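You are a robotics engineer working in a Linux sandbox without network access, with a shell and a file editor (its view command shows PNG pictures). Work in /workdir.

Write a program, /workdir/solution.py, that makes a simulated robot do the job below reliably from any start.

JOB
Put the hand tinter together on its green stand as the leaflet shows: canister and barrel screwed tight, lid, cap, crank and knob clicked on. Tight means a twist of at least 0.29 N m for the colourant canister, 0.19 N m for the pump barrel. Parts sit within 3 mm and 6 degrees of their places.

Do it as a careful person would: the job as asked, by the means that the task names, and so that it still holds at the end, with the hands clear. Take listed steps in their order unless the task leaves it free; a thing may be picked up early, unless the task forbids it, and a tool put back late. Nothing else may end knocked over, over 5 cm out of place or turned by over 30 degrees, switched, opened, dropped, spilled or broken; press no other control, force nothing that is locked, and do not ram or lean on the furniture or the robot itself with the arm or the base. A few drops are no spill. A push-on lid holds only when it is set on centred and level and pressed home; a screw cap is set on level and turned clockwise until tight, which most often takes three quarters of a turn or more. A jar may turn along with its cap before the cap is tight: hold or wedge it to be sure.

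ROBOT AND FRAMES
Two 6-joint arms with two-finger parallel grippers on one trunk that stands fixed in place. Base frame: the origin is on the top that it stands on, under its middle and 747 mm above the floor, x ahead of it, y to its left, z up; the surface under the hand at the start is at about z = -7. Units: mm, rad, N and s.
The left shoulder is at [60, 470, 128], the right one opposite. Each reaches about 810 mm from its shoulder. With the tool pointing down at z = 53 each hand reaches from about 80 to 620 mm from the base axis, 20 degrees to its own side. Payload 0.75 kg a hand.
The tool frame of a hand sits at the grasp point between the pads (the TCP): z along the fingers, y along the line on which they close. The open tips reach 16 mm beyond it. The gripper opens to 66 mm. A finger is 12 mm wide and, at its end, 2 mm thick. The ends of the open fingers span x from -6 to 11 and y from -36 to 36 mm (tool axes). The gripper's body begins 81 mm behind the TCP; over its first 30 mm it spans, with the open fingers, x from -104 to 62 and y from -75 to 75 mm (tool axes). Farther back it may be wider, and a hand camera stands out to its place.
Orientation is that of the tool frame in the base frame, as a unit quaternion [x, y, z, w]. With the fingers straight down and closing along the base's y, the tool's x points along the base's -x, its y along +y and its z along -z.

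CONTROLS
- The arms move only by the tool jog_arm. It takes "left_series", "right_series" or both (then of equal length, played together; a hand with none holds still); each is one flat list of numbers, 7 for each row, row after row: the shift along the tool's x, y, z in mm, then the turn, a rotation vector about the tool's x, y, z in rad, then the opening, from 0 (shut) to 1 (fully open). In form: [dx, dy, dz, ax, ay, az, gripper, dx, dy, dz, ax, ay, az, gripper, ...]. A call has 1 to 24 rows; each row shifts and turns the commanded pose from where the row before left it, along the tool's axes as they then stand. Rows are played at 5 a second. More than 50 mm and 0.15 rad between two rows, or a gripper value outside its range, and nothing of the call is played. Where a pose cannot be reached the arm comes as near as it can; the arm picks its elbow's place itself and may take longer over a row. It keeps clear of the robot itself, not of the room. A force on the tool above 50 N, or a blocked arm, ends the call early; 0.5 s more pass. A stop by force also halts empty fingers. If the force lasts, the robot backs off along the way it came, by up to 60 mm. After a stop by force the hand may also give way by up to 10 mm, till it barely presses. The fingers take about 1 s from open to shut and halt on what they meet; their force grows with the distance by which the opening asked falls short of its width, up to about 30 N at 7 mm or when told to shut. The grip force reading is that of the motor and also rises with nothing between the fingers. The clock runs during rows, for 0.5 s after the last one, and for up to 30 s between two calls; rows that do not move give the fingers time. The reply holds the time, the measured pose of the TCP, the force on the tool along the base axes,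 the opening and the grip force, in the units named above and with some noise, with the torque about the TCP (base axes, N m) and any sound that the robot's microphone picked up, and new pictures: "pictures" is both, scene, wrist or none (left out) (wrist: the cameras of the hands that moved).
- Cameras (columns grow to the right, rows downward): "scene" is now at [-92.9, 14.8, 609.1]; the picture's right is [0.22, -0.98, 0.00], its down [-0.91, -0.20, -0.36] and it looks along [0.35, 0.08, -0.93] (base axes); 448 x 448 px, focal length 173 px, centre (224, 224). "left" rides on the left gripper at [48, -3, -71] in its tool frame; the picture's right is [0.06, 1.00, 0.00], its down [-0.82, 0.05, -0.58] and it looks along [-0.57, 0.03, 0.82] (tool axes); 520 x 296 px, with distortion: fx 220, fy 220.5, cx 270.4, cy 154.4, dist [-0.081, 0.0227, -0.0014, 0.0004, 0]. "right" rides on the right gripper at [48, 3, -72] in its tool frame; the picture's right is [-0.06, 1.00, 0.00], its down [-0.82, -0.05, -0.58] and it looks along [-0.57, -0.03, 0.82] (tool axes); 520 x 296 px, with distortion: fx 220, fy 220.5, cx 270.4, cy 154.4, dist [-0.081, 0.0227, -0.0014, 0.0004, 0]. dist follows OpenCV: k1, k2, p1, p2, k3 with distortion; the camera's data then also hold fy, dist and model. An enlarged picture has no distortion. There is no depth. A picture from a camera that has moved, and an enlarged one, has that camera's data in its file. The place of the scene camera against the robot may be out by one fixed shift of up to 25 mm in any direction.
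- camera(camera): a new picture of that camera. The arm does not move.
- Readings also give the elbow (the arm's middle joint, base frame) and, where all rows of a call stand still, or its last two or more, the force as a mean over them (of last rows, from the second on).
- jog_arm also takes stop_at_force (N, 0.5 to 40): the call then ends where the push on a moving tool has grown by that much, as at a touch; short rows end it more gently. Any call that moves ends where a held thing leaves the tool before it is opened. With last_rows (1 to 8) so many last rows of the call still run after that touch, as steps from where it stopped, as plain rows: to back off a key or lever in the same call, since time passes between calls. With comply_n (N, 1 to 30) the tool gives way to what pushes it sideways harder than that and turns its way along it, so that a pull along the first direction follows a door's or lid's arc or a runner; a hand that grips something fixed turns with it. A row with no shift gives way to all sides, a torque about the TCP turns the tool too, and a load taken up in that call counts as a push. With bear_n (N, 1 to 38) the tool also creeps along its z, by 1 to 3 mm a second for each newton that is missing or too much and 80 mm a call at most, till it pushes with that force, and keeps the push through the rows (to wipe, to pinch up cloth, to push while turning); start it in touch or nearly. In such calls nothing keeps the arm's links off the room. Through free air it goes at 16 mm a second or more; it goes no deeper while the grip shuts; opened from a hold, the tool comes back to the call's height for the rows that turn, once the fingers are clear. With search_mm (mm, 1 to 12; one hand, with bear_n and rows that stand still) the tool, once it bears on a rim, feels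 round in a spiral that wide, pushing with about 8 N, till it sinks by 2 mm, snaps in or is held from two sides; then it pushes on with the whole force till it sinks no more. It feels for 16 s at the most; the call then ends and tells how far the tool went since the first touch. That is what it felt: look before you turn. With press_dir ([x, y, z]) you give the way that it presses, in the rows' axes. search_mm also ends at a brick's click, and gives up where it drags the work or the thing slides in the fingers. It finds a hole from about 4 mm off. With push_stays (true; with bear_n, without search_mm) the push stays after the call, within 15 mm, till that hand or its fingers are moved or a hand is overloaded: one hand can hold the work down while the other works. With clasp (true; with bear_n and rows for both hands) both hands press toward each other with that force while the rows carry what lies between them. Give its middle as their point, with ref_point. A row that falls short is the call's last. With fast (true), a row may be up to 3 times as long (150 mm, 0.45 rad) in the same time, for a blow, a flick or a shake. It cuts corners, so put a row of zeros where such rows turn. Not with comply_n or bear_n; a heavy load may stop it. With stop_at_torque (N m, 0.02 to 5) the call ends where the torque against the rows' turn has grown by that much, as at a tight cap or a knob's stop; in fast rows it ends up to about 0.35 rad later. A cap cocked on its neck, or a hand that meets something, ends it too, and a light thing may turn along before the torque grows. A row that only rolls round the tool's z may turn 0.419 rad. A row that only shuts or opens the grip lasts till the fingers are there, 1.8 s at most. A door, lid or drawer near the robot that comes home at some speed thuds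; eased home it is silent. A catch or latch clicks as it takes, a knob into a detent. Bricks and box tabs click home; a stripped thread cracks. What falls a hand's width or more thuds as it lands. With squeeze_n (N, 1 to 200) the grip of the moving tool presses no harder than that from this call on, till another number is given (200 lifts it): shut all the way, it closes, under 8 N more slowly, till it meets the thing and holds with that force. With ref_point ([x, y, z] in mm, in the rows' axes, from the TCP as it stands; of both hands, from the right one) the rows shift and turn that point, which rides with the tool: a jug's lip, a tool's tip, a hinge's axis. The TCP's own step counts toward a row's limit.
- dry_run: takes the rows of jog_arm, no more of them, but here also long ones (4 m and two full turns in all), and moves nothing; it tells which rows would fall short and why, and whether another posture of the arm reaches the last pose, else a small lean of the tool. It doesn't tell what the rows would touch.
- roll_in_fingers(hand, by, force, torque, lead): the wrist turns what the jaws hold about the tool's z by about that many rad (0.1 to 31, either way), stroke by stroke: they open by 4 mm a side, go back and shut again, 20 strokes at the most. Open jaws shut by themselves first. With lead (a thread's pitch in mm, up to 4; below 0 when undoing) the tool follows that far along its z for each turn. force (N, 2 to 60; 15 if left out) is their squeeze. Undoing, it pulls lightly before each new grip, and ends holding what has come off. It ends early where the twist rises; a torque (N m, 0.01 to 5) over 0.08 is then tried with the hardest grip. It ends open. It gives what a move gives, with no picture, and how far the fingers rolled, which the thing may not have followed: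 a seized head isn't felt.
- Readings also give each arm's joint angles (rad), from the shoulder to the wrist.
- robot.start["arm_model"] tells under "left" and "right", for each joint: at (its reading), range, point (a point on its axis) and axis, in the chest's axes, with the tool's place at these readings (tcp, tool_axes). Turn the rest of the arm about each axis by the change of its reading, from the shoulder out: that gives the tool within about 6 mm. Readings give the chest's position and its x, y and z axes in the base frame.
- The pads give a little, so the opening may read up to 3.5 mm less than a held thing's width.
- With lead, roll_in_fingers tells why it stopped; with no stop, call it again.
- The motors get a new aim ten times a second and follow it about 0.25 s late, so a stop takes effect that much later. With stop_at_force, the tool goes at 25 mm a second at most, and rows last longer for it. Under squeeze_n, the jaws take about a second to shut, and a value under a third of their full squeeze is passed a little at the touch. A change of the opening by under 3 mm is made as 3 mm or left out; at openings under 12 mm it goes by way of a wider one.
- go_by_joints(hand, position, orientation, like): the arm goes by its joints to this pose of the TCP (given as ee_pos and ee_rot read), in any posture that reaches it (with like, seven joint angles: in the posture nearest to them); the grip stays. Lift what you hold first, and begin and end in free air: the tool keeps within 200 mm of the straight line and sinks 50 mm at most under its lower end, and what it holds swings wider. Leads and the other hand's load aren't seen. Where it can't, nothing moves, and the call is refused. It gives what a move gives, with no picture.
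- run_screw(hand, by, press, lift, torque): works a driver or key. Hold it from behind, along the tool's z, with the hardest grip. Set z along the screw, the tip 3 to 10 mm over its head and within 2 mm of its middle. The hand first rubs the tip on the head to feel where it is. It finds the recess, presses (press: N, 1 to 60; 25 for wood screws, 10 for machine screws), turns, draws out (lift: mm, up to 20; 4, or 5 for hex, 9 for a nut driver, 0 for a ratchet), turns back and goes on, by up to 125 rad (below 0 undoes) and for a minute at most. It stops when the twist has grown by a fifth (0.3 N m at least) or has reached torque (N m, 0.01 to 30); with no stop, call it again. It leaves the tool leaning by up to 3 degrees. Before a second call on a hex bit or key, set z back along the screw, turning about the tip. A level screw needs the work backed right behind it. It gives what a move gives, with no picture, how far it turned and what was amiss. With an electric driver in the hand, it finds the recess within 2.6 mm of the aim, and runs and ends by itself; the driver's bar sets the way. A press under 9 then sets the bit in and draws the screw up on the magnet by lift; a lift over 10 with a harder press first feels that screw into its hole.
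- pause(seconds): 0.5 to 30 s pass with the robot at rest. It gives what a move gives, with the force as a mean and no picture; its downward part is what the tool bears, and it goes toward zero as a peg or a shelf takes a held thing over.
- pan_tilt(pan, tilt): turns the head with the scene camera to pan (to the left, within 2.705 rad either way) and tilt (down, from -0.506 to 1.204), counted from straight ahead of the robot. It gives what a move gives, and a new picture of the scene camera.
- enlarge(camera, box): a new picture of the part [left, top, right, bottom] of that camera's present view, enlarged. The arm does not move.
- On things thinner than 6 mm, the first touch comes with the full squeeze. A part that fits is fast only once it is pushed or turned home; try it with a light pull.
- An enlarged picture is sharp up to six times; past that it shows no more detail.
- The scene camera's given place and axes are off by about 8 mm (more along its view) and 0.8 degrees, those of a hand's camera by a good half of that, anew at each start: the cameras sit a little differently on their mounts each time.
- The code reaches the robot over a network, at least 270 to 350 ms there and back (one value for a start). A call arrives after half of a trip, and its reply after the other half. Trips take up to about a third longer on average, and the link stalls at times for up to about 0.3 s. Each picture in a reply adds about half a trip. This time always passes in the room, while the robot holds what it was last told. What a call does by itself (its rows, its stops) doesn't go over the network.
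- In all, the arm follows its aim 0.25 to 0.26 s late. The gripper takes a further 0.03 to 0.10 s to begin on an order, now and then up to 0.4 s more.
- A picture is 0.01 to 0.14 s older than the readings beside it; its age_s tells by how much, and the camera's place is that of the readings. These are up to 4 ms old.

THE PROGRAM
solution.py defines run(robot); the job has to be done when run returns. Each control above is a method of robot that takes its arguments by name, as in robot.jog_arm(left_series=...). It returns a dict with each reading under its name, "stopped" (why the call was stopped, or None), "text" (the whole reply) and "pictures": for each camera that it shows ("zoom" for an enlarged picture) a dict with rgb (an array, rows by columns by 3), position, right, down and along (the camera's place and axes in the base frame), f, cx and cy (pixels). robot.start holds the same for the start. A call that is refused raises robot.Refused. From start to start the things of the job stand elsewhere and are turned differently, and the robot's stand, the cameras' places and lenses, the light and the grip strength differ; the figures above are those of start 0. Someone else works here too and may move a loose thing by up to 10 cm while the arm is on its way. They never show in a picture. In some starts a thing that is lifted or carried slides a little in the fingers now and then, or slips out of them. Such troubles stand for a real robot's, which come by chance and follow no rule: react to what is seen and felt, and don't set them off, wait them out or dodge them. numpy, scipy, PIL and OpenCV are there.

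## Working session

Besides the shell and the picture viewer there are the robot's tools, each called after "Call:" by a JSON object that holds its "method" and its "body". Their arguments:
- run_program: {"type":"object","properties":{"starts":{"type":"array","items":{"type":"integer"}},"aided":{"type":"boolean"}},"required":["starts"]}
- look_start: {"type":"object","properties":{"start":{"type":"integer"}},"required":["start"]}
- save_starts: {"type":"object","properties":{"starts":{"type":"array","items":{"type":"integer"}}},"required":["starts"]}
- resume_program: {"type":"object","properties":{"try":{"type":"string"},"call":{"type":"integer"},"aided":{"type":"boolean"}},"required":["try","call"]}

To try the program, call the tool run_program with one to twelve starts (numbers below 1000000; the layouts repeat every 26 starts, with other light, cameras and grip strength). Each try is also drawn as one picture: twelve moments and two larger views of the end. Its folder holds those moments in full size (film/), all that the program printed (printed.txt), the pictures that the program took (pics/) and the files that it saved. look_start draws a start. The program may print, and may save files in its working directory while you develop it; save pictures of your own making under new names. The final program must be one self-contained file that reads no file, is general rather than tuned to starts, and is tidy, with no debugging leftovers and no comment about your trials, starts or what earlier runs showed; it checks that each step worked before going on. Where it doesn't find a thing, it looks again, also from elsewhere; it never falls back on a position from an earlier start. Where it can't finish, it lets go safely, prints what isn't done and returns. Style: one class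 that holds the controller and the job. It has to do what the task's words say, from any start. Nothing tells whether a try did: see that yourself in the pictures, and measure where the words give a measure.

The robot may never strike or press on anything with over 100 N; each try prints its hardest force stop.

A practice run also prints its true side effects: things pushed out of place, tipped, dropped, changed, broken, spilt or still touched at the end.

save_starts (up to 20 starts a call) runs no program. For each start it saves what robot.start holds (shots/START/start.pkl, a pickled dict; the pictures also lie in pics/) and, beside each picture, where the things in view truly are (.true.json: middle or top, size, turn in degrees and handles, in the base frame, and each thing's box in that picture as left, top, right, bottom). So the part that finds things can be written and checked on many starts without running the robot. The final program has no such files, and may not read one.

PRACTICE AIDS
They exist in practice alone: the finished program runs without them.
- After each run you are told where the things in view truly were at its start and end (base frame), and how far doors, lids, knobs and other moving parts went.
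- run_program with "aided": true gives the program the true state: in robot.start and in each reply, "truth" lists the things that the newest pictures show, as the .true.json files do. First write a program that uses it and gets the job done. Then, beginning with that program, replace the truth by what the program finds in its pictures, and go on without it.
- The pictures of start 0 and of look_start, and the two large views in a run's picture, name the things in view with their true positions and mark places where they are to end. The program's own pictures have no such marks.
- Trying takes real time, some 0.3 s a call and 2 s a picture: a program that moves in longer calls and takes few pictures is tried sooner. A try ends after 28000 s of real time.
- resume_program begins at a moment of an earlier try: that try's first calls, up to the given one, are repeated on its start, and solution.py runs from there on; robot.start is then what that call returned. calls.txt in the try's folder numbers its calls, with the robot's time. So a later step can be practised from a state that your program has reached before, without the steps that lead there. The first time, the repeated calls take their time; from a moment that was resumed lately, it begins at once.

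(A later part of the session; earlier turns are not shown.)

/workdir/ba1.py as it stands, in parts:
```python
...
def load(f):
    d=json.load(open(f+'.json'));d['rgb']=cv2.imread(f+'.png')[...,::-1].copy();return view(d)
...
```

```bash
cd /workdir && cat parts/c_vision.py parts/d_search.py parts/e_arm.py
```

```text
# ---------------------------------------------------------------- pictures

def given_pose(picture):
    """The camera's pose as the robot states it."""
    u, _, v = np.linalg.svd(np.array([picture[k] for k in ('right', 'down', 'along')]).T)
    return frame(u @ v, picture['position'])


def make_view(picture, pose):
    rgb = picture['rgb']
    return Record(rgb=rgb, tone=16 * np.sqrt(rgb.astype(np.float32) + 4), pose=pose, maps={},
                  f=picture['f'], centre=np.array([picture['cx'], picture['cy']]) - 0.5,
                  size=np.array(rgb.shape[1::-1]), hidden_by=[])


def project(view, points):
    p = apply(inv(view.pose), points)
    return p[..., :2] / np.maximum(p[..., 2:], 1.0) * view.f + view.centre


def rays_of(view, pixels):
    return unit(np.c_[(pixels - view.centre) / view.f, np.ones(len(pixels))] @ view.pose[:3, :3].T)


def pixels_per_mm(view, point):
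    return view.f / max(apply(inv(view.pose), point)[2], 20.0)


def in_picture(view, pixels, margin=3):
    return np.all((pixels > margin) & (pixels < view.size - 1 - margin), axis=-1)


def outline(view, thing, others, step=4.0):
    """Points of a body's outline that show in a view, with outward normals."""
    eye, bodies = view.pose[:3, 3], [thing, *others, *view.hidden_by]
    points, normals, total = [np.zeros((0, 3))], [np.zeros((0, 2))], 0
    for s in thing.solids:
        flat = project(view, apply(thing.pose, s.corners))
        ring = cv2.convexHull(flat.astype(np.float32), returnPoints=False)[:, 0]
        side = flat[np.roll(ring, -1)] - flat[ring]
        ends = np.r_[0, np.cumsum(norm(side, axis=1))]
        at = np.arange(step / 2, ends[-1], max(step, ends[-1] / 400))
        i = np.searchsorted(ends, at) - 1
        share = ((at - ends[i]) / (ends[i + 1] - ends[i]))[:, None]
        p = s.corners[ring[i]] * (1 - share) + s.corners[np.roll(ring, -1)[i]] * share
        n = unit(side[i, ::-1] * [1, -1])
        world = apply(thing.pose, p)
        pixels, far = project(view, world), norm(world - eye, axis=1)
        beyond = rays_of(view, pixels + 2 * n)
        depth, colour = cast([thing], eye, beyond, skip=s)
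        own = (colour != s.colour) & (depth > far - 1.5)
        total += own.sum()
        own &= in_picture(view, pixels)
        for way in (beyond, rays_of(view, pixels - 2 * n)):
            depth, colour = cast(bodies[1:], eye, way[own])
            own[own] = (colour != s.colour) & (depth > far[own] - 1.5)
        points.append(p[own])
        normals.append(n[own])
    points = np.vstack(points)
    return Record(points=points, normals=np.vstack(normals), shown=len(points) / max(total, 1))


def find_edges(view, pixels, normals, reach):
    """Along each normal: the offset to the likeliest edge, and its strength."""
    step = 0.5 if reach < 8 else 1.0
    offsets = np.arange(-reach - 3, reach + 3.01, step)
    profile = 0
    for aside in (-1.5, 0, 1.5):
        p = (pixels + aside * normals[:, ::-1] * [1, -1])[:, None] + normals[:, None] * offsets[:, None]
        profile = profile + cv2.remap(view.tone, p.astype(np.float32), None, cv2.INTER_LINEAR,
                                      borderMode=cv2.BORDER_REPLICATE) / 3
    slope = norm(gaussian_filter1d(profile, 1 / step, axis=1, order=1), axis=2) / step
    inner, at = slope[:, 1:-1], offsets[1:-1]
    peaks = (inner > slope[:, :-2]) & (inner >= slope[:, 2:]) & (abs(at) <= reach)
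    merit = peaks * np.sqrt(inner) * np.exp(-0.5 * (at / reach) ** 2)
    best = merit.argmax(1)
    a, b, c = (slope[np.arange(len(best)), best + k] for k in range(3))
    return at[best] + step * (a - c) / (2 * np.minimum(a - 2 * b + c, -1e-6)), b * peaks.any(1)


def nudged(pose, pivot, change):
    """A pose, shifted and turned about a point by six numbers in world axes."""
    return shift(*pivot) @ twist(change) @ shift(*-pivot) @ pose


def refine(views, thing, others, spread, reach):
    """Fit a body's outline to the edges in some views.

    spread is how far each of the six freedoms may be off, reach how far (mm)
    the edges may be from where the present pose puts them.
    """
    middle = middle_of(thing.solids)
    pivot, change, pose = apply(thing.pose, middle), np.zeros(6), thing.pose
    prior = np.diag(1 / np.square(spread))
    for share in (1, 0.7, 0.45, 0.25, 0.12, 0):
        matches = []
        for view in views:
            seen = outline(view, body(thing.solids, pose), others)
            if len(seen.points) < 8:
                continue
            scale = pixels_per_mm(view, pivot)
            width = max(2.5, 0.5 * scale, share * reach * scale)
            pixels = project(view, apply(pose, seen.points))
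            offset, strength = find_edges(view, pixels, seen.normals, width)
            matches.append(Record(view=view, **vars(seen), strength=strength, width=width, scale=scale,
                                  targets=pixels + offset[:, None] * seen.normals))
        if not matches:
            return Record(solids=thing.solids, pose=thing.pose, support=0.0, shown=0.0, strain=0.0, matches=[])
        for _ in range(3):
            stiffness, pull = prior.copy(), -prior @ change
            for m in matches:
                world = apply(pose, m.points)
                pixels = project(m.view, world)
                m.error = ((m.targets - pixels) * m.normals).sum(1)
                by_shift = np.stack([((project(m.view, world + 0.01 * a) - pixels) * m.normals).sum(1)
                                     for a in (X, Y, Z)], 1) / 0.01
                rate = np.c_[by_shift, np.cross(world - pivot - change[:3], by_shift)]
                m.weight = np.minimum(m.strength / 6, 1) / (1 + (m.error / (0.3 * m.width)) ** 2) ** 2
                weight = m.weight * min(1, 40 / len(world)) / (0.25 * m.width) ** 2
                stiffness += rate.T @ (rate * weight[:, None])
                pull += rate.T @ (m.error * weight)
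            change = change + np.linalg.solve(stiffness, pull)
            pose = nudged(thing.pose, pivot, change)
    agree = [np.clip(m.strength / 3 - 0.4, 0, 1) * np.exp(-(m.error / (0.45 * m.width)) ** 2) for m in matches]
    return Record(solids=thing.solids, pose=pose, support=np.concatenate(agree).mean(),
                  shown=max(m.shown for m in matches), strain=change @ prior @ change, matches=matches)


def ramp(value, low, high):
    return np.clip((value - low) / (high - low), 0, 1)


def paint(view, bodies, shade):
    """A picture of the bodies, each solid filled with shade(solid), the nearest on top."""
    canvas = np.zeros(view.size[::-1], np.uint8)
    eye = view.pose[:3, 3]
    order = sorted(((norm(apply(b.pose, s.middle) - eye), i, j) for i, b in enumerate(bodies)
                    for j, s in enumerate(b.solids)), reverse=True)
    for _, i, j in order:
        s = bodies[i].solids[j]
        world = apply(bodies[i].pose, s.corners)
        if ((world - eye) @ view.pose[:3, 2]).max() > 1:
            flat = np.clip(project(view, world), -1e5, 1e5)
            cv2.fillConvexPoly(canvas, cv2.convexHull(np.int32(flat * 16)), shade(s), shift=4)
    return canvas


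def colour_features(view):
    rgb = cv2.GaussianBlur(view.rgb.astype(np.float32), (0, 0), 0.8) + 4
    hue, saturation, value = cv2.split(cv2.cvtColor(rgb, cv2.COLOR_RGB2HSV))
    warmth = np.log((rgb[..., 0] + rgb[..., 1]) / 2 / rgb[..., 2])
    tint = np.log(rgb[..., 0] / rgb[..., 1])
    wood = (saturation > 0.15) & (value > 50) & (abs(hue - 35) < 35)
    if wood.mean() < 0.05:
        wood = value > 0
    table = Record(**{k: np.median(a[wood]) for k, a in (('warmth', warmth), ('tint', tint), ('value', value))})
    return Record(hue=hue, saturation=saturation, bright=value / table.value, warmth=warmth, tint=tint, table=table)


def likeness(view, colour):
    """For each pixel, from 0 to 1: how much it looks like a colour rather than the table."""
    if 'features' not in view.maps:
        view.maps['features'] = colour_features(view)
    if colour not in view.maps:
        c = view.maps['features']

        def hue(middle, half):
            return ramp(abs((c.hue - middle + 180) % 360 - 180), half + 12, half)
        warm = c.warmth / max(c.table.warmth, 0.2)
        view.maps[colour] = np.float32({
            'green': lambda: hue(140, 35) * ramp(c.saturation, 0.08, 0.2),
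            'teal': lambda: hue(188, 18) * ramp(c.saturation, 0.25, 0.4),
            'blue': lambda: hue(220, 22) * ramp(c.saturation, 0.25, 0.45),
            'red': lambda: hue(0, 22) * ramp(c.tint - c.table.tint, 0.25, 0.5),
            'yellow': lambda: hue(48, 16) * ramp(c.warmth - c.table.warmth, 0.2, 0.5),
            'brass': lambda: hue(44, 16) * ramp(c.warmth - c.table.warmth, 0.2, 0.5),
            'black': lambda: ramp(c.bright, 0.55, 0.35) * ramp(c.saturation, 0.55, 0.35),
            'grey': lambda: ramp(warm, 0.5, 0.25) * ramp(c.saturation, 0.35, 0.25) * ramp(c.bright, 0.35, 0.5),
            'white': lambda: ramp(warm, 0.7, 0.4) * ramp(c.saturation, 0.35, 0.25) * ramp(c.bright, 0.6, 0.85),
        }[colour]())
    return view.maps[colour]


def part_of(view, low, high, scale):
    """The view of a rectangle of a picture, scaled."""
    size = np.maximum(np.int32((high - low) * scale), 2)
    warp = np.c_[np.eye(2) * scale, -low * scale]

    def cut(image):
        image = cv2.GaussianBlur(image, (0, 0), 0.4 / scale) if scale < 0.8 else image
        return cv2.warpAffine(image, warp, tuple(size.tolist()), borderMode=cv2.BORDER_CONSTANT)
    return Record(pose=view.pose, f=view.f * scale, centre=(view.centre - low) * scale, size=size, cut=cut)


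def edge_field(image, floor):
    """Edges as two channels that agree where edges run the same way."""
    image = cv2.GaussianBlur(np.float32(image), (0, 0), 1.0)
    gx, gy = (np.atleast_3d(cv2.Sobel(image, cv2.CV_32F, *k)) / 8 for k in ((1, 0), (0, 1)))
    power = (gx * gx + gy * gy).sum(2)
    return np.dstack([(gx * gx - gy * gy).sum(2), 2 * (gx * gy).sum(2)]) / (power + floor ** 2)[..., None]


def on_level(view, pixels, height):
    """Where the rays through some pixels meet a level plane."""
    eye, rays = view.pose[:3, 3], rays_of(view, np.atleast_2d(pixels))
    return eye + rays * ((height - eye[2]) / np.minimum(rays[:, 2], -1e-3))[:, None]


def spots(view, colour, size, level, free):
    """The pixels at the middle of patches of a colour, about size mm across, clearest first."""
    scale = pixels_per_mm(view, on_level(view, view.size / 2, level)[0])
    small = part_of(view, np.zeros(2), view.size, min(1.0, 8 / (size * scale)))
    width = size * scale * small.f / view.f
    patch = small.cut(likeness(view, colour) * free)
    merit = cv2.GaussianBlur(patch, (0, 0), 0.35 * width, borderType=cv2.BORDER_CONSTANT)
    merit -= 0.7 * cv2.GaussianBlur(patch, (0, 0), 1.2 * width, borderType=cv2.BORDER_CONSTANT)
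    peaks = (merit == cv2.dilate(merit, np.ones((int(width) | 1,) * 2))) & (merit > 0.1)
    return np.argwhere(peaks)[np.argsort(-merit[peaks]), ::-1] * view.f / small.f


def guesses(view, kind, pixel, level, free):
    """Each way in which a thing can rest near a pixel, moved to its best match."""
    span = 2 * norm(corners_of(kind.solids) - middle_of(kind.solids), axis=1).max()
    scale = pixels_per_mm(view, on_level(view, pixel, level + kind.patch / 2)[0])
    small = part_of(view, pixel - 1.25 * span * scale, pixel + 1.25 * span * scale,
                    min(1.5, max(50 / span, 14 / kind.patch) / scale))
    unhidden = small.cut(free)
    field = np.dstack([small.cut((2 * likeness(view, kind.colour) - 1) * free),
                       edge_field(small.cut(view.tone), 2.0) * cv2.erode(unhidden, np.ones((5, 5)))[..., None]])
    key = middle_of([s for s in kind.solids if s.colour == kind.colour])
    found = []
    for rest in kind.rests:
        pose = shift(0, 0, level) @ rest
        height = apply(pose, key)[2]
        pose = shift(*on_level(view, pixel, height)[0] - apply(pose, key)) @ pose
        labels = paint(small, [body(kind.solids, pose)], lambda s: 200 if s.colour == kind.colour else 100)
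        x, y, w, h = cv2.boundingRect(cv2.dilate(labels, np.ones((7, 7))))
        labels = labels[y:y + h, x:x + w]
        if not (labels == 200).any():
            continue
        edges = edge_field(labels, 15.0)
        template = np.dstack([(labels == 200) / (labels == 200).sum(), 1.5 * edges / norm(edges, axis=2).sum()])
        _, merit, _, corner = cv2.minMaxLoc(cv2.matchTemplate(field, np.float32(template), cv2.TM_CCORR))
        moved = on_level(view, pixel + (np.array(corner) - (x, y)) * view.f / small.f, height)[0]
        found.append((merit, shift(*moved - apply(pose, key)) @ pose))
    return sorted(found, key=lambda g: -g[0])


# ---------------------------------------------------------------- the arms

SHOULDER = {'left': np.array([60.0, 470, 128]), 'right': np.array([60.0, -470, 128])}
JOINT_SIGN = {'left': np.array([-1, 1, 1, -1, 1, -1]), 'right': np.ones(6)}
JOINT_LOW = np.array([-3.0, -1.75, 0.12, -2.95, 0.2, -2.98])
JOINT_HIGH = np.array([3.0, 1.19, 3.0, 2.95, 2.16, 2.98])
UPPER_ARM, FOREARM, HAND = np.array([59.55, 0, 300]), 300.0, 199.75
TIP, PAD_X, WIDEST = 16.0, 2.0, 66.0


def links(side, q):
    """The poses of the upper arm, the forearm and the tool."""
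    upper = shift(*SHOULDER[side]) @ turn(Z, q[0]) @ turn(Y, q[1])
    fore = upper @ shift(*UPPER_ARM) @ turn(Y, q[2] - np.pi / 2)
    wrist = fore @ shift(FOREARM, 0, 0) @ turn(X, q[3]) @ turn(Y, q[4]) @ turn(X, q[5])
    return upper, fore, wrist @ shift(HAND, 0, 0) @ turn(Y, np.pi / 2)


def forward(side, q):
    return links(side, q)[2]


def inverse(side, tool):
    """The joint angles for a tool pose, elbow up and wrist bent, or None."""
    x, y, z = tool[:3, 3] - tool[:3, 2] * HAND - SHOULDER[side]
    out, upper = np.hypot(x, y), norm(UPPER_ARM)
    span = np.hypot(out, z)
    if not 60 < span < upper + FOREARM:
        return None
    rise = np.arctan2(out, z) - np.arccos((upper ** 2 + span ** 2 - FOREARM ** 2) / (2 * upper * span))
    fall = np.arctan2(out - upper * np.sin(rise), z - upper * np.cos(rise))
    swing, lift = np.arctan2(y, x), rise - np.arctan2(UPPER_ARM[0], UPPER_ARM[2])
    m = turn(Y, np.pi / 2 - fall) @ turn(Z, -swing) @ tool @ turn(Y, -np.pi / 2)
    q = np.array([swing, lift, fall - lift, np.arctan2(m[1, 0], -m[2, 0]),
                  np.arccos(np.clip(m[0, 0], -1, 1)), np.arctan2(m[0, 1], m[0, 2])])
    return q if np.all((q > JOINT_LOW) & (q < JOINT_HIGH)) else None


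def joints_in(reading, side):
    return np.delete(reading[side + '_joint angles'], 2) * JOINT_SIGN[side]


def fingers(width, length=60.0):
    """The two wedges of a gripper, in the tool frame."""
    return [solid('black', [(x, sign * (width / 2 + y), 15.8 - s) for s in (0, length)
                            for x in (-1.4 - 0.345 * s, 8.55 + 0.203 * s)
                            for y in (0.08 + 0.092 * s, 1.84 + 0.432 * s)]) for sign in (-1, 1)]
```

```bash
cd /workdir && cat dev.py proto.py vis.py cal0.py solution.py
```

```text
import numpy as np, pickle, time
from scipy.spatial.transform import Rotation as Rot
class Rec:
    def __init__(s,robot):
        s.r=robot; s.log=[('start',{},robot.start)]; s.last=robot.start; s.Refused=robot.Refused; s.start=robot.start
    def __getattr__(s,n):
        def f(**k):
            t=time.time()
            try: r=getattr(s.r,n)(**k)
            except s.Refused as e:
                print('REFUSED',n,e); s.log.append((n,k,{'refused':str(e)})); raise
            s.log.append((n,k,r))
            if 'left_ee_pos' in r: s.last=r
            return r
        return f
    def save(s,name='log.pkl'): pickle.dump(s.log,open(name,'wb'))
def toolR(yaw,pitch=0,roll=0):
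    # down, turned by yaw about z, leaning forward by pitch
    return (Rot.from_euler('z',yaw,degrees=True)*Rot.from_euler('y',180-pitch,degrees=True)*Rot.from_euler('z',roll,degrees=True)).as_matrix()
def quat(R): return Rot.from_matrix(R).as_quat().tolist()
SH={'left':np.array([60.,470,128]),'right':np.array([60.,-470,128])}
SG={'left':np.array([-1,1,1,-1,1,-1.]),'right':np.ones(6)}
LO=np.array([-3.054,-1.815,0.035,-3.054,-1.8326,-3.054]);HI=np.array([3.054,1.2217,3.1067,3.054,2.199,3.054])
R0=np.array([[0,0,1],[0,1,0],[-1,0,0.]])
def rx(a): c,s=np.cos(a),np.sin(a); return np.array([[1,0,0],[0,c,-s],[0,s,c]])
def ry(a): c,s=np.cos(a),np.sin(a); return np.array([[c,0,s],[0,1,0],[-s,0,c]])
def rz(a): c,s=np.cos(a),np.sin(a); return np.array([[c,-s,0],[s,c,0],[0,0,1]])
def getq(r,h): return np.delete(np.array(r[h+'_joint angles']),2)*SG[h]
def like(q,h): return np.insert(np.array(q)*SG[h],2,0).tolist()
def fk(q,h):
    A=rz(q[0]); e=SH[h]+A@ry(q[1])@[59.55,0,300]; B=A@ry(q[1]+q[2]-np.pi/2); w=e+B[:,0]*300
    R=B@rx(q[3])@ry(q[4])@rx(q[5])@R0
    return w+R[:,2]*199.75,R
def ik(p,R,h,flip=False):
    w=np.array(p)-R[:,2]*199.75-SH[h]; q1=np.arctan2(w[1],w[0]); r=np.hypot(w[0],w[1]); L=np.hypot(59.55,300); d=np.hypot(r,w[2])
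    c=(L*L+d*d-300**2)/(2*L*d)
    if abs(c)>1: return None
    a=np.arctan2(r,w[2])-np.arccos(c); q2=a-np.arctan2(59.55,300)
    f=np.array([r-L*np.sin(a),w[2]-L*np.cos(a)]); q3=np.arctan2(f[0],f[1])-q2
    M=(rz(q1)@ry(q2+q3-np.pi/2)).T@R@R0.T
    s=-1 if flip else 1
    q5=s*np.arccos(np.clip(M[0,0],-1,1)); q4=np.arctan2(s*M[1,0],-s*M[2,0]); q6=np.arctan2(s*M[0,1],s*M[0,2])
    q=np.array([q1,q2,q3,q4,q5,q6])
    return q if np.all(q>LO+.02) and np.all(q<HI-.02) else None
def pose(r,h): return np.array(r[h+'_ee_pos']),Rot.from_quat(r[h+'_ee_rot']).as_matrix()
from dev import *
from fit0 import frame,twist,untwist,inv,app
np.set_printoptions(precision=1,suppress=True,linewidth=200)
CAM={'left':twist(np.r_[47.55,-2.15,-71.95,np.radians([-28.08,-26.47,83.62])]),'right':twist(np.r_[46.7,2.2,-71.4,np.radians([-26.85,-28.52,90.19])])}
def FK(q,h): p,R=fk(q,h); return frame(R,p)
def lag(q,s):
    r=306*np.sin(q[1]+.196)+300*np.sin(q[1]+q[2]);c=np.sin(q[1]+q[2]);t=np.sin(q[1]+q[2]+q[4])
    return (np.array([0,.039*r+4*t,10*c+4*t,0,1+4*t,0])-s*np.array([4.5,.027*r,9*c,3,2.5,4.5]))/1000
class P:
    def __init__(s,robot):
        s.r=Rec(robot);s.off={'left':np.radians([-.49,0,-.11,1.73,1.46,-1.72]),'right':np.zeros(6)}
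        s.W={'left':twist(np.r_[3.5,-.36,.1,np.radians([.54,.21,0])]),'right':np.eye(4)}
        s.cmd={h:s.q(h)-lag(s.q(h),0) for h in SH};s.dirn={h:np.zeros(6) for h in SH};s.cor={h:np.zeros((3,6)) for h in SH};s.g={h:1. for h in SH}
    def q(s,h):
        q=getq(s.r.last,h);p,R=pose(s.r.last,h)
        J=s.jac(q,h);T=FK(q,h);e=np.r_[p-T[:3,3],Rot.from_matrix(R@T[:3,:3].T).as_rotvec()];w=np.r_[[10]*3,[1700]*3]
        return q+np.linalg.lstsq(np.r_[J*w[:,None],np.eye(6)*2000],np.r_[e*w,np.zeros(6)],rcond=None)[0]
    def jac(s,q,h):
        T=FK(q,h);return np.array([np.r_[U[:3,3]-T[:3,3],Rot.from_matrix(U[:3,:3]@T[:3,:3].T).as_rotvec()]/1e-5 for U in[FK(q+e*1e-5,h) for e in np.eye(6)]]).T
    def tool(s,h): return s.W[h]@FK(s.q(h)+s.off[h],h)
    def ik(s,h,T):
        T=inv(s.W[h])@T;q=ik(T[:3,3],T[:3,:3],h)
        if q is None: raise RuntimeError('no ik %s'%T[:3,3])
        return q-s.off[h]
    def aim(s,h,q,d): return q-lag(q,d)-s.cor[h][d.astype(int),np.arange(6)]
    def learn(s,h,m):
        q=s.q(h);d=s.dirn[h];i=np.flatnonzero(m);s.cor[h][d.astype(int)[i],i]=(q-s.cmd[h]-lag(q,d))[i]
    def go(s,h,T):
        q=s.ik(h,T);d=np.sign(q-s.q(h));m=abs(q-s.q(h))>.01;c=s.aim(h,q,d);U=FK(c,h)
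        s.r.go_by_joints(hand=h,position=U[:3,3].tolist(),orientation=quat(U[:3,:3]),like=like(c,h));s.cmd[h]=c;s.dirn[h]=d;s.cor[h]*=.5
    def send(s,h,cs,**k):
        rows=[];A=FK(s.cmd[h],h)
        for c in cs:
            B=FK(c,h);e=untwist(inv(A)@B);n=int(max(np.linalg.norm(e[:3])/48,np.linalg.norm(e[3:])/.14))+1;D=inv(A)@B
            prev=np.eye(4)
            for i in range(1,n+1):
                nx=twist(e*i/n);rows.append([*untwist(inv(prev)@nx),s.g[h]]);prev=nx
            A=B
        s.cmd[h]=cs[-1]
        for i in range(0,len(rows),24):
            x=s.r.jog_arm(**{h+'_series':[float(a) for r in rows[i:i+24] for a in r]},**k)
            if x['stopped']: print('STOPPED',x['stopped']);s.cmd[h]=s.q(h)-lag(s.q(h),s.dirn[h]);break
        return x
    def line(s,h,T,step=15,learn=True,**k):
        A=s.tool(h);e=np.r_[T[:3,3]-A[:3,3],Rot.from_matrix(A[:3,:3].T@T[:3,:3]).as_rotvec()];n=int(max(np.linalg.norm(e[:3])/step,np.linalg.norm(e[3:])/.12))+1
        q0=s.q(h);last=q0.copy();c=s.cmd[h].copy();d=s.dirn[h].copy();cs=[];moved=np.zeros(6,bool)
        for i in range(1,n+1):
            q=s.ik(h,frame(A[:3,:3]@Rot.from_rotvec(e[3:]*i/n).as_matrix(),A[:3,3]+e[:3]*i/n));m=abs(q-last)>np.array([.5,.6,.6,1.2,1.2,4])/1000
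            d=np.where(m,np.sign(q-last),d);last=np.where(m,q,last);c=np.where(m,s.aim(h,q,d),c);cs.append(c);moved|=m
        s.dirn[h]=d;x=s.send(h,cs,**k)
        if learn and not x['stopped']:
            s.learn(h,moved);stuck=moved&(abs(s.q(h)-q0)<.0003);i=np.flatnonzero(stuck);s.cor[h][d.astype(int)[i],i]-=d[i]*.001
        return x
    def err(s,h,T): U=s.tool(h);return np.r_[U[:3,3]-T[:3,3],np.degrees(Rot.from_matrix(U[:3,:3]@T[:3,:3].T).as_rotvec())]
    def settle(s,h,T,tol=.5,v=False):
        for i in range(8):
            s.line(h,T);e=s.err(h,T)
            if v: print('   ',e)
            if np.linalg.norm(e[:3]*[1,1,.5])<tol and np.linalg.norm(e[3:])<.5: break
        return i+1,e
    def grip(s,h,w,**k):
        s.g[h]=w/66;return s.r.jog_arm(**{h+'_series':[0,0,0,0,0,0,w/66]},**k)
    def show(s,h,tag=''):
        x=s.r.last;print(tag,'t%.0f'%x['time'],s.tool(h)[:3,3],'F',x[h+'_wrist_force'],'T',x[h+'_wrist_torque'],'w',x[h+'_width'],x[h+'_gripper_force'],[l for l in x['text'].split('\n') if not l.startswith(('left_','right_','time','chest','head','left joints','right joints'))],flush=True)
def D(p,yaw=0,pitch=0,roll=0): return frame(toolR(yaw,pitch,roll),p)
def up(T,d): return frame(p=(0,0,d))@T
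STAND=frame(rz(np.radians(-93.66)),(244.8,219.65,-7))
def aimcam(h,target,dist,yaw,pitch,roll=0,dirn=(-.2,0,.98)):
    R=toolR(yaw,pitch,roll);return frame(R,np.array(target)-R@(CAM[h][:3,3]+dist*np.array(dirn)))
def zoom(s,h,Pt,half):
    x=app(inv(s.tool(h)@CAM[h]),Pt);u,v=270.4+220*x[0]/x[2],154.4+220*x[1]/x[2];w=220*half/x[2]
    return s.r.enlarge(camera=h,box=[int(max(0,u-w*1.76)),int(max(0,v-w)),int(min(520,u+w*1.76)),int(min(296,v+w))])
def hand_points(w):
    P=[]
    for s in(0,5,11,18,26,35,45,55,65,76,88):
        a=min(5.5+.3*s,28);t=min(2+.33*s,22)
        for x in np.linspace(-a,a,2+int(a/5)):
            for y in(0,t):
                P+=[(x+2,g*(w/2+y),16-s,0) for g in(-1,1)]
    P+=[(x,y,-95,15) for x in(-14,14) for y in np.linspace(-61,61,9)]+[(48,0,-72,14),(32,0,-78,8)]+[(x,y,-128,24) for x in(-82,-55) for y in(-8,8)]+[(0,0,z,36) for z in(-125,-155,-185,-215)]
    return np.array(P)
def sd_box(P,T,half):
    d=abs(app(inv(T),P))-half;return np.linalg.norm(np.maximum(d,0),axis=-1)+np.minimum(d.max(-1),0)
def sd_cyl(P,T,r,hh):
    Q=app(inv(T),P);d=np.stack([np.hypot(Q[...,0],Q[...,1])-r,abs(Q[...,2])-hh],-1);return np.linalg.norm(np.maximum(d,0),axis=-1)+np.minimum(d.max(-1),0)
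def tpose(t): return frame(rz(np.radians(t['yaw']))@ry(np.radians(t['tilt'])),t['centre'])
def clear(T,w,truth,skip):
    H=hand_points(w);P=app(T,H[:,:3]);d=[sd_box(P,STAND@frame(p=(0,-5,35)),(85,40,35)),sd_box(P,STAND@frame(p=(0,0,3)),(90,55,3)),sd_cyl(P,STAND@frame(p=(-40,-5,80)),9,11),sd_cyl(P,STAND@frame(p=(45,-5,76)),9,6),sd_cyl(P,frame(p=(0,0,300)),50,400),sd_cyl(P,frame(p=(60,470,60)),75,90)]
    for n,t in truth.items():
        if n!=skip and 'size' in t:
            if n=='stirring paddle': d+=[sd_cyl(P,tpose(t),6,57),sd_box(P,tpose(t),(21,2,25))]
            elif n=='pump plunger': d+=[sd_cyl(P,tpose(t),6,53)]
            else: d.append(sd_box(P,tpose(t),np.array(t['size'])/2))
    return (np.min(d,0)-H[:,3]).min()
def truth(s):
    for n,k,r in s.r.log:
        for t in r.get('truth',[]): s.truth[t['name']]=t
    return s.truth
def safe(s,h,T,z=260):
    A=s.tool(h)
    if A[2,3]<z-30:
        for zz in(z,z-40,z-80,z-120):
            try: s.ik(h,up(A,zz-A[2,3]));s.line(h,up(A,zz-A[2,3]),step=45,learn=False);break
            except RuntimeError: pass
    for zz in(z,z-40,z-80,z-120):
        try: s.go(h,up(T,max(zz-T[2,3],20)));break
        except RuntimeError: pass
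    else: raise RuntimeError('unreachable')
    if s.tool(h)[2,3]-T[2,3]>25: s.line(h,T,step=30)
    else: s.line(h,T)
def descend(s,h,T,hs=(14,7,0),**k):
    for z in hs: x=s.line(h,up(T,z),step=5,**k)
    return x
import sys; sys.path.insert(0,'/workdir')
import pickle,glob,time
from sol import *
import dev
from mont import mont
np.set_printoptions(precision=2,suppress=True,linewidth=200)
def draw(v,things,k=2,others=True):
    im=cv2.resize(v.rgb[...,::-1],None,fx=k,fy=k,interpolation=cv2.INTER_CUBIC)
    for t in things:
        o=outline(v,t,[u for u in things if u is not t] if others else [],step=5 if k>1.2 else 7)
        for p in project(v,apply(t.pose,o.points)): cv2.circle(im,(int((p[0]+.5)*k*16-8),int((p[1]+.5)*k*16-8)),13,(255,255,0),-1,cv2.LINE_AA,4)
    return im
def zooms(run):
    L=pickle.load(open(glob.glob(f'/workdir/runs/{run}*/log.pkl')[0] if '_' not in run else f'/workdir/runs/{run}/log.pkl','rb'));out=[];last=L[0][2];tr={}
    for i,(n,k,r) in enumerate(L):
        if 'left_ee_pos' in r: last=r
        for t in r.get('truth',[]): tr[t['name']]=t
        if n=='enlarge' and 'pictures' in r: out.append(Record(i=i,cam=k['camera'],pic=r['pictures']['zoom'],rd=last,truth=dict(tr)))
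    return out
NAMES={'seal':'canister seal','canister':'colourant canister','paddle':'stirring paddle','lid':'canister lid','crank':'stirring crank','valve':'pump valve','barrel':'pump barrel','plunger':'pump plunger','cap':'barrel cap','collar':'dose collar','knob':'plunger knob'}
from vis import *
def rests(solids,*rs,step=15,lift=0):
    out=[]
    for tilt,roll,yaws in rs:
        R=turn(Y,tilt*DEG)@turn(Z,roll*DEG);R=shift(0,0,lift-apply(R,corners_of(solids))[:,2].min())@R
        out+=[turn(Z,y*DEG)@R for y in yaws]
    return out
KS=Record(solids=STAND,colour='green',patch=80,rests=rests(STAND,(0,0,range(-180,180,6))))
def cam(z,x):
    g=given_pose(z.pic)
    if z.cam=='scene': return g@twist(x[24:30])
    k=0 if z.cam=='left' else 12;q=joints_in(z.rd,z.cam)
    return forward(z.cam,q+x[k:k+6])@inv(forward(z.cam,q))@g@twist(x[k+6:k+12])
FM=[solid('black',[(2+a*(8+.33*s),g*(33-1+t*(5+.5*s)),18-s) for s in(0,60) for a in(-1,1) for t in(0,1)]) for g in(-1,1)]
def mkview(z,x):
    v=make_view(z.pic,cam(z,x))
    if z.cam!='scene':
        import proto
        v.tool=v.pose@inv(proto.CAM[z.cam]@twist(x[(6 if z.cam=='left' else 18):][:6]));v.hidden_by=[body(FM,v.tool)]
    return v
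def standpose(x): return shift(*x[30:33])@turn(Z,x[33])
SIG=np.r_[np.tile(np.r_[np.array([.6,.6,.6,2,2,2])*DEG,3,3,3,[.5*DEG]*3],2),15,15,15,[.8*DEG]*3,1e3,1e3,6,10]
def bundle(x,obs):
    def res(x):
        r=[(x-np.r_[np.zeros(32),-5,0])/SIG]
        for z,m in obs:
            v=Record(pose=cam(z,x),f=m.view.f,centre=m.view.centre);e=((project(v,apply(standpose(x),m.points))-m.targets)*m.normals).sum(1)
            r.append(e*np.sqrt(m.weight*min(1,40/len(e)))/.6)
        return np.concatenate(r)
    return least_squares(res,x,x_scale=np.minimum(SIG,np.r_[np.ones(33)*10,.02])).x
def calib(run,v_=False):
    Zs=zooms(run);x=np.zeros(34);x[32]=-5;best=None
    for z in Zs[:6]:
        v=mkview(z,x);free=np.ones(v.rgb.shape[:2],np.float32)
        for p in spots(v,'green',80,-5,free)[:2]:
            for m,T in guesses(v,KS,p,-5,free)[:3]:
                if abs(np.arctan2(T[1,0],T[0,0])+1.57)>1.5: continue
                f=refine([v],body(STAND,T),[],[10,10,10,.02,.02,.1],6)
                if best is None or f.support*f.shown>best[0]: best=(f.support*f.shown,f,z)
    f=best[1];x[30:32]=f.pose[:2,3];x[33]=np.arctan2(f.pose[1,0],f.pose[0,0]);obs=[(best[2],f.matches[0])];sup=[]
    n={'left':0,'right':0}
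    for z in Zs[6:14]+[z for z in Zs if z.cam=='right']:
        v=mkview(z,x);free=np.float32(paint(v,v.hidden_by,lambda s:1)==0);S=standpose(x)
        c=[S]
        if n[z.cam]<3:
            K=Record(**vars(KS));K.rests=[turn(Z,x[33]+a*DEG) for a in(-8,-4,0,4,8)]
            c+=[T for m,T in guesses(v,K,project(v,apply(S,middle_of(STAND[:3]))),x[32],free)[:2]]
        f=max((refine([v],body(STAND,T),[],[15,15,15,.06,.06,.06],8) for T in c),key=lambda f:f.support);sup.append(f.support)
        if f.support>.5: obs.append((z,f.matches[0]));n[z.cam]+=1;x=bundle(x,obs)
    return x,obs,Zs,sup
if __name__=='__main__':
    out={}
    for s in(1,2,3,4,5,8,10,11,12):
        t=time.time();x,obs,Zs,sup=calib(f'016_start{s}');out[s]=x
        e=[np.sqrt(np.average((((project(mkview(z,x),apply(standpose(x),m.points))-m.targets)*m.normals).sum(1))**2,weights=m.weight)) for z,m in obs]
        print(s,'%.0fs'%(time.time()-t),np.array(sup),'\n  rms',np.array(e),'\n  L',x[:6]/DEG,x[6:9],'R',x[12:18]/DEG,x[18:21],'S',x[24:27],x[30:33],x[33]/DEG,Zs[-1].truth['canister seal']['foot_top_z'][0])
    pickle.dump(out,open('cal.pkl','wb'))
import sys; sys.path.insert(0,'/workdir')
from proto import *
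import cv2
def box_at(pic,P,half,aspect=1.):
    x=np.array([pic['right'],pic['down'],pic['along']])@(np.array(P)-pic['position']);H,W=pic['rgb'].shape[:2]
    u=x[:2]/x[2]*pic['f']+[pic['cx'],pic['cy']];w=np.array([aspect,1])*half/x[2]*pic['f'];u=np.clip(u,w,[W,H]-w)
    return [int(a) for a in np.r_[u-w,u+w]]
def run(robot):
    s=P(robot);s.truth={};s.off['left']*=0;s.W['left']=np.eye(4)
    try:
        for h,g in(('right',-1),('left',1)):
            s.go(h,D((230,g*560,330),g*28))
        pic=s.r.pan_tilt(pan=.3,tilt=1.15)['pictures']['scene'];tr=dict(truth(s))
        for x in(100,400):
            for y in(-170,130,430): s.r.enlarge(camera='scene',box=box_at(pic,(x,y,-5),200))
        im=pic['rgb'].astype(float);m=((im[...,1]>im[...,0]*1.25)&(im[...,1]>im[...,2]*1.02)).astype(np.uint8)
        n,lab,st,cen=cv2.connectedComponentsWithStats(m);best=None
        for i in range(1,n):
            d=np.array([pic['right'],pic['down'],pic['along']]).T@np.r_[(cen[i]-[pic['cx'],pic['cy']])/pic['f'],1];p=pic['position']+d*(45-pic['position'][2])/d[2]
            if 120<p[0]<400 and 0<p[1]<350 and(best is None or st[i,4]>best[0]): best=(st[i,4],p)
        c=best[1];print('stand',c);lf=min(t['centre'][0] for n,k,r in s.r.log for t in r.get('truth',[]) if t['name']=='leaflet' and t['centre'][1]>-200)
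        for h,views in(('left',((0,0),(-90,0),(-180,0),(90,0),(-50,30),(-50,-20),(-130,30),(20,30))),('right',((70,50),(100,45),(40,45),(75,65)))):
            for k,(yaw,pitch) in enumerate(views):
                for roll in((0,) if h=='left' else(0,90) if k==0 else(0,-90) if k==1 else(0,)):
                    T=aimcam(h,c,270 if h=='left' else 300,yaw,pitch,roll,dirn=(-.3,0,.954))
                    try: s.go(h,T);s.r.pause(seconds=.5);s.r.enlarge(camera=h,box=[110,0,430,182])
                    except Exception as e: print(h,yaw,pitch,e)
            if h=='left':
                for name,t in tr.items():
                    if 'size' not in t or name in('leaflet','teal t-shirt'): continue
                    p=np.array(t['centre']);a=np.degrees(np.arctan2(p[1]-470,p[0]-60))
                    for pitch in(0,15,30,45):
                        T=aimcam(h,p,250,a,pitch,0,dirn=(-.3,0,.954))
                        if T[0,3]>lf-150 and pitch<30: continue
                        try: s.ik(h,T)
                        except RuntimeError: continue
                        if np.hypot(*T[:2,3])<150 or T[2,3]<130 and pitch<30: continue
                        try: s.go(h,T);s.r.pause(seconds=.5);s.r.enlarge(camera=h,box=[138,0,402,150])
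                        except Exception as e: print(name,e)
                        break
                s.go(h,D((230,560,330),28))
    finally: s.r.save()
```

View /workdir/start0/pics/000_scene.png

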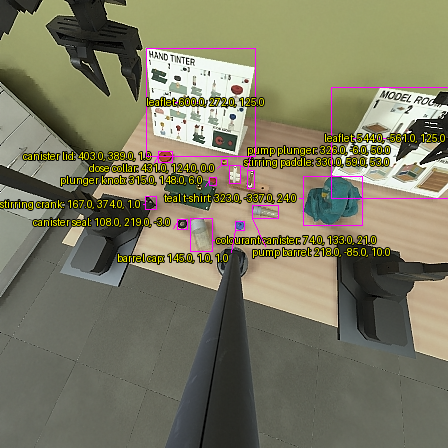

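```bash
cd /workdir && ls runs src runs/014* && cat shots/0/*scene*.true.json | head -c 5000; echo; cat runs/014*/printed.txt | head -80
```

```text
runs:
002_start1
003_start0
004_start0
005_start0
006_start0
007_start0
008_start0
009_start0
010_start0
011_start0
012_start0
013_start0
014_start0
016_start1
016_start10
016_start11
016_start12
016_start2
016_start3
016_start4
016_start5
016_start6
016_start7
016_start8
016_start9

runs/014_start0:
calls.txt
film
film.png
log.pkl
pics
printed.txt
solution.py

src:

plunger knob 13.168086513026426 -20
[-0.1 -0.3  0.1 -0.1  0.2  0.4]
grip t36 [316.6 146.6  30.1] F [1.5, -0.8, 4.8] T [0.03, 0.04, -0.01] w 28.3 30.0 []
in hand [ 2.9  0.7 24.9] {'name': 'plunger knob', 'centre': [227.0, 130.0, 225.0], 'size': [30.0, 30.0, 26.0], 'yaw': 103.0, 'tilt': 0, 'foot_top_z': [212.0, 238.0]} 28.3
put t68 [317.4 147.5  29.6] F [1.3, -2.2, 1.7] T [0.01, 0.05, 0.02] w 46.3 0.1 []
real 56.94924330711365
dose collar 1.1997136818596328 -160
[-0.2 -1.1  0.6 -0.1  0.1  0. ]
grip t84 [428.4 123.1  17.6] F [0.3, -1.0, 1.8] T [0.0, 0.06, -0.07] w 22.9 29.9 []
in hand [ 3.3  0.3 19.4] {'name': 'dose collar', 'centre': [227.0, 131.0, 231.0], 'size': [24.0, 24.0, 14.0], 'yaw': 58.0, 'tilt': 1, 'foot_top_z': [224.0, 239.0]} 22.9
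put t117 [427.7 124.5  16.7] F [0.3, -1.6, 1.3] T [0.05, -0.01, -0.02] w 39.8 0.0 []
real 98.42962050437927
barrel cap 14.974245991023158 -80
[ 0.2 -0.5  0.   0.1  0.   0.1]
grip t134 [145.7  -0.1  19.2] F [0.4, -2.2, 4.6] T [0.08, 0.02, 0.02] w 32.2 30.2 []
in hand [ 1.5  0.9 19.2] {'name': 'barrel cap', 'centre': [228.0, 131.0, 231.0], 'size': [34.0, 34.0, 17.0], 'yaw': 168.0, 'tilt': 1, 'foot_top_z': [222.0, 240.0]} 32.0
put t166 [145.5  -0.5  22.7] F [0.0, 1.4, 1.7] T [-0.06, 0.01, -0.01] w 50.2 0.1 []
real 142.57523155212402
colourant canister 13.901943235072702 -150.0
[-1.4 -0.4 -0.3 -0.1  0.  -0.3]
grip t182 [ 70.7 133.   30.4] F [-0.7, -1.4, 2.8] T [0.03, 0.04, 0.01] w 55.1 29.4 []
in hand [ 19.3  30.  244.2] {'name': 'colourant canister', 'centre': [69.0, 135.0, 45.0], 'size': [56.0, 56.0, 105.0], 'yaw': 33.0, 'tilt': 0, 'foot_top_z': [-7.0, 98.0]} 0.0
put t226 [ 73.  132.2  30.1] F [0.2, -0.7, 1.4] T [0.03, 0.01, 0.03] w 66.0 0.1 []
real 186.15627670288086
pump barrel 14.682353793876413 -451.0
Traceback (most recent call last):
  File "solution.py", line 22, in run
    s.grip(h,w);safe(s,h,up(T,25));descend(s,h,T);print(s.err(h,T));s.r.enlarge(camera=h,box=[70,0,470,228] if lying else [140,40,400,188])
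                ~~~~^^^^^^^^^^^^^^
  File "/workdir/proto.py", line 108, in safe
    else: raise RuntimeError('unreachable')
          ^^^^^^^^^^^^^^^^^^^^^^^^^^^^^^^^^
RuntimeError: unreachablecat: 'shots/0/*scene*.true.json': No such file or directory
```

```bash
cd /workdir && cat runs/014*/solution.py; ls shots/0 shots/0/pics; python3 -c "
import json,glob
for f in glob.glob('shots/0/**/*scene*.true.json',recursive=True):
    for t in json.load(open(f)): print(t)
"; ls runs/014*/pics | head -50
```

```text
import sys; sys.path.insert(0,'/workdir')
from proto import *
def run(robot):
    s=P(robot);s.truth={};h='left';t0=time.time();tr=dict(truth(s));TIP=18.5
    try:
        c=np.array([230,130,250.]);V=aimcam('right',c+[0,0,-20],260,90,80,0);PK=aimcam('right',c+[100,-250,60],260,60,60,0)
        cr=np.array(tr['stirring crank']['centre'])
        for yaw,pitch in((-50,0),(40,0),(-140,0),(-50,-25),(100,0)):
            try: s.go(h,up(aimcam(h,cr,190,yaw,pitch),0));s.r.pause(seconds=.5);zoom(s,h,cr,42)
            except Exception as e: print(e)
        for name,ztip,dia,half in(('plunger knob',19,30,25),('dose collar',7,24,25),('barrel cap',10.5,34,25),('colourant canister',20,56,65),('pump barrel',10,36,60),('pump plunger',88,12,70)):
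            t=tr[name];w=min(66,dia+16);best=None;lying=t['tilt']>45
            for yaw in ([t['yaw']-360,t['yaw']-180,t['yaw'],t['yaw']+180] if lying else range(-180,180,10)):
                T=D([*t['centre'][:2],-7+ztip+TIP],yaw)@frame(p=(-2,0,0))
                try: q=s.ik(h,T)
                except RuntimeError: continue
                sc=min(clear(T,w,tr,name) if not lying else 15,15)-abs(q[5])
                if best is None or sc>best[0]: best=(sc,T,yaw)
            if best is None: print('no way',name);continue
            sc,T,yaw=best;print(name,sc,yaw)
            s.go('right',PK)
            s.grip(h,w);safe(s,h,up(T,25));descend(s,h,T);print(s.err(h,T));s.r.enlarge(camera=h,box=[70,0,470,228] if lying else [140,40,400,188])
            s.grip(h,0);s.show(h,'grip')
            s.line(h,up(T,30),step=8)
            safe(s,h,D(c,0));s.go('right',V);s.r.pause(seconds=.5);zoom(s,'right',c+[0,0,-55 if 'r plunger' in name or name=='pump plunger' else -12],half)
            tt=truth(s)[name];print('in hand',app(inv(s.tool(h)),tt['centre']),tt,s.r.last['left_width'])
            if lying:
                for a in(75,-75): s.go(h,D(c,a));s.r.pause(seconds=.5);zoom(s,'right',c+[0,0,-12],half)
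            else:
                s.go(h,D(c+[0,0 if half<50 else 60,-20],-90,50,90));s.r.pause(seconds=.5);zoom(s,'right',app(s.tool(h),(0,0,12 if half<50 else 90)),half if half<50 else 30)
            s.go('right',PK)
            safe(s,h,up(T,40));descend(s,h,T,(30,20,12,5,0));s.grip(h,w);s.show(h,'put');s.line(h,up(T,50));print('real',time.time()-t0)
    finally: s.r.save()
shots/0:
pics
start.pkl

shots/0/pics:
000_left.json
000_left.png
000_left.true.json
000_right.json
000_right.png
000_right.true.json
000_scene.json
000_scene.png
000_scene.true.json
time_s
things
000_left.json
000_left.png
000_right.json
000_right.png
000_scene.json
000_scene.png
003_zoom.json
003_zoom.png
007_zoom.json
007_zoom.png
011_zoom.json
011_zoom.png
014_zoom.json
014_zoom.png
018_zoom.json
018_zoom.png
029_zoom.json
029_zoom.png
039_zoom.json
039_zoom.png
043_zoom.json
043_zoom.png
067_zoom.json
067_zoom.png
077_zoom.json
077_zoom.png
081_zoom.json
081_zoom.png
104_zoom.json
104_zoom.png
114_zoom.json
114_zoom.png
117_zoom.json
117_zoom.png
139_zoom.json
139_zoom.png
150_zoom.json
150_zoom.png
153_zoom.json
153_zoom.png
157_zoom.json
157_zoom.png
```

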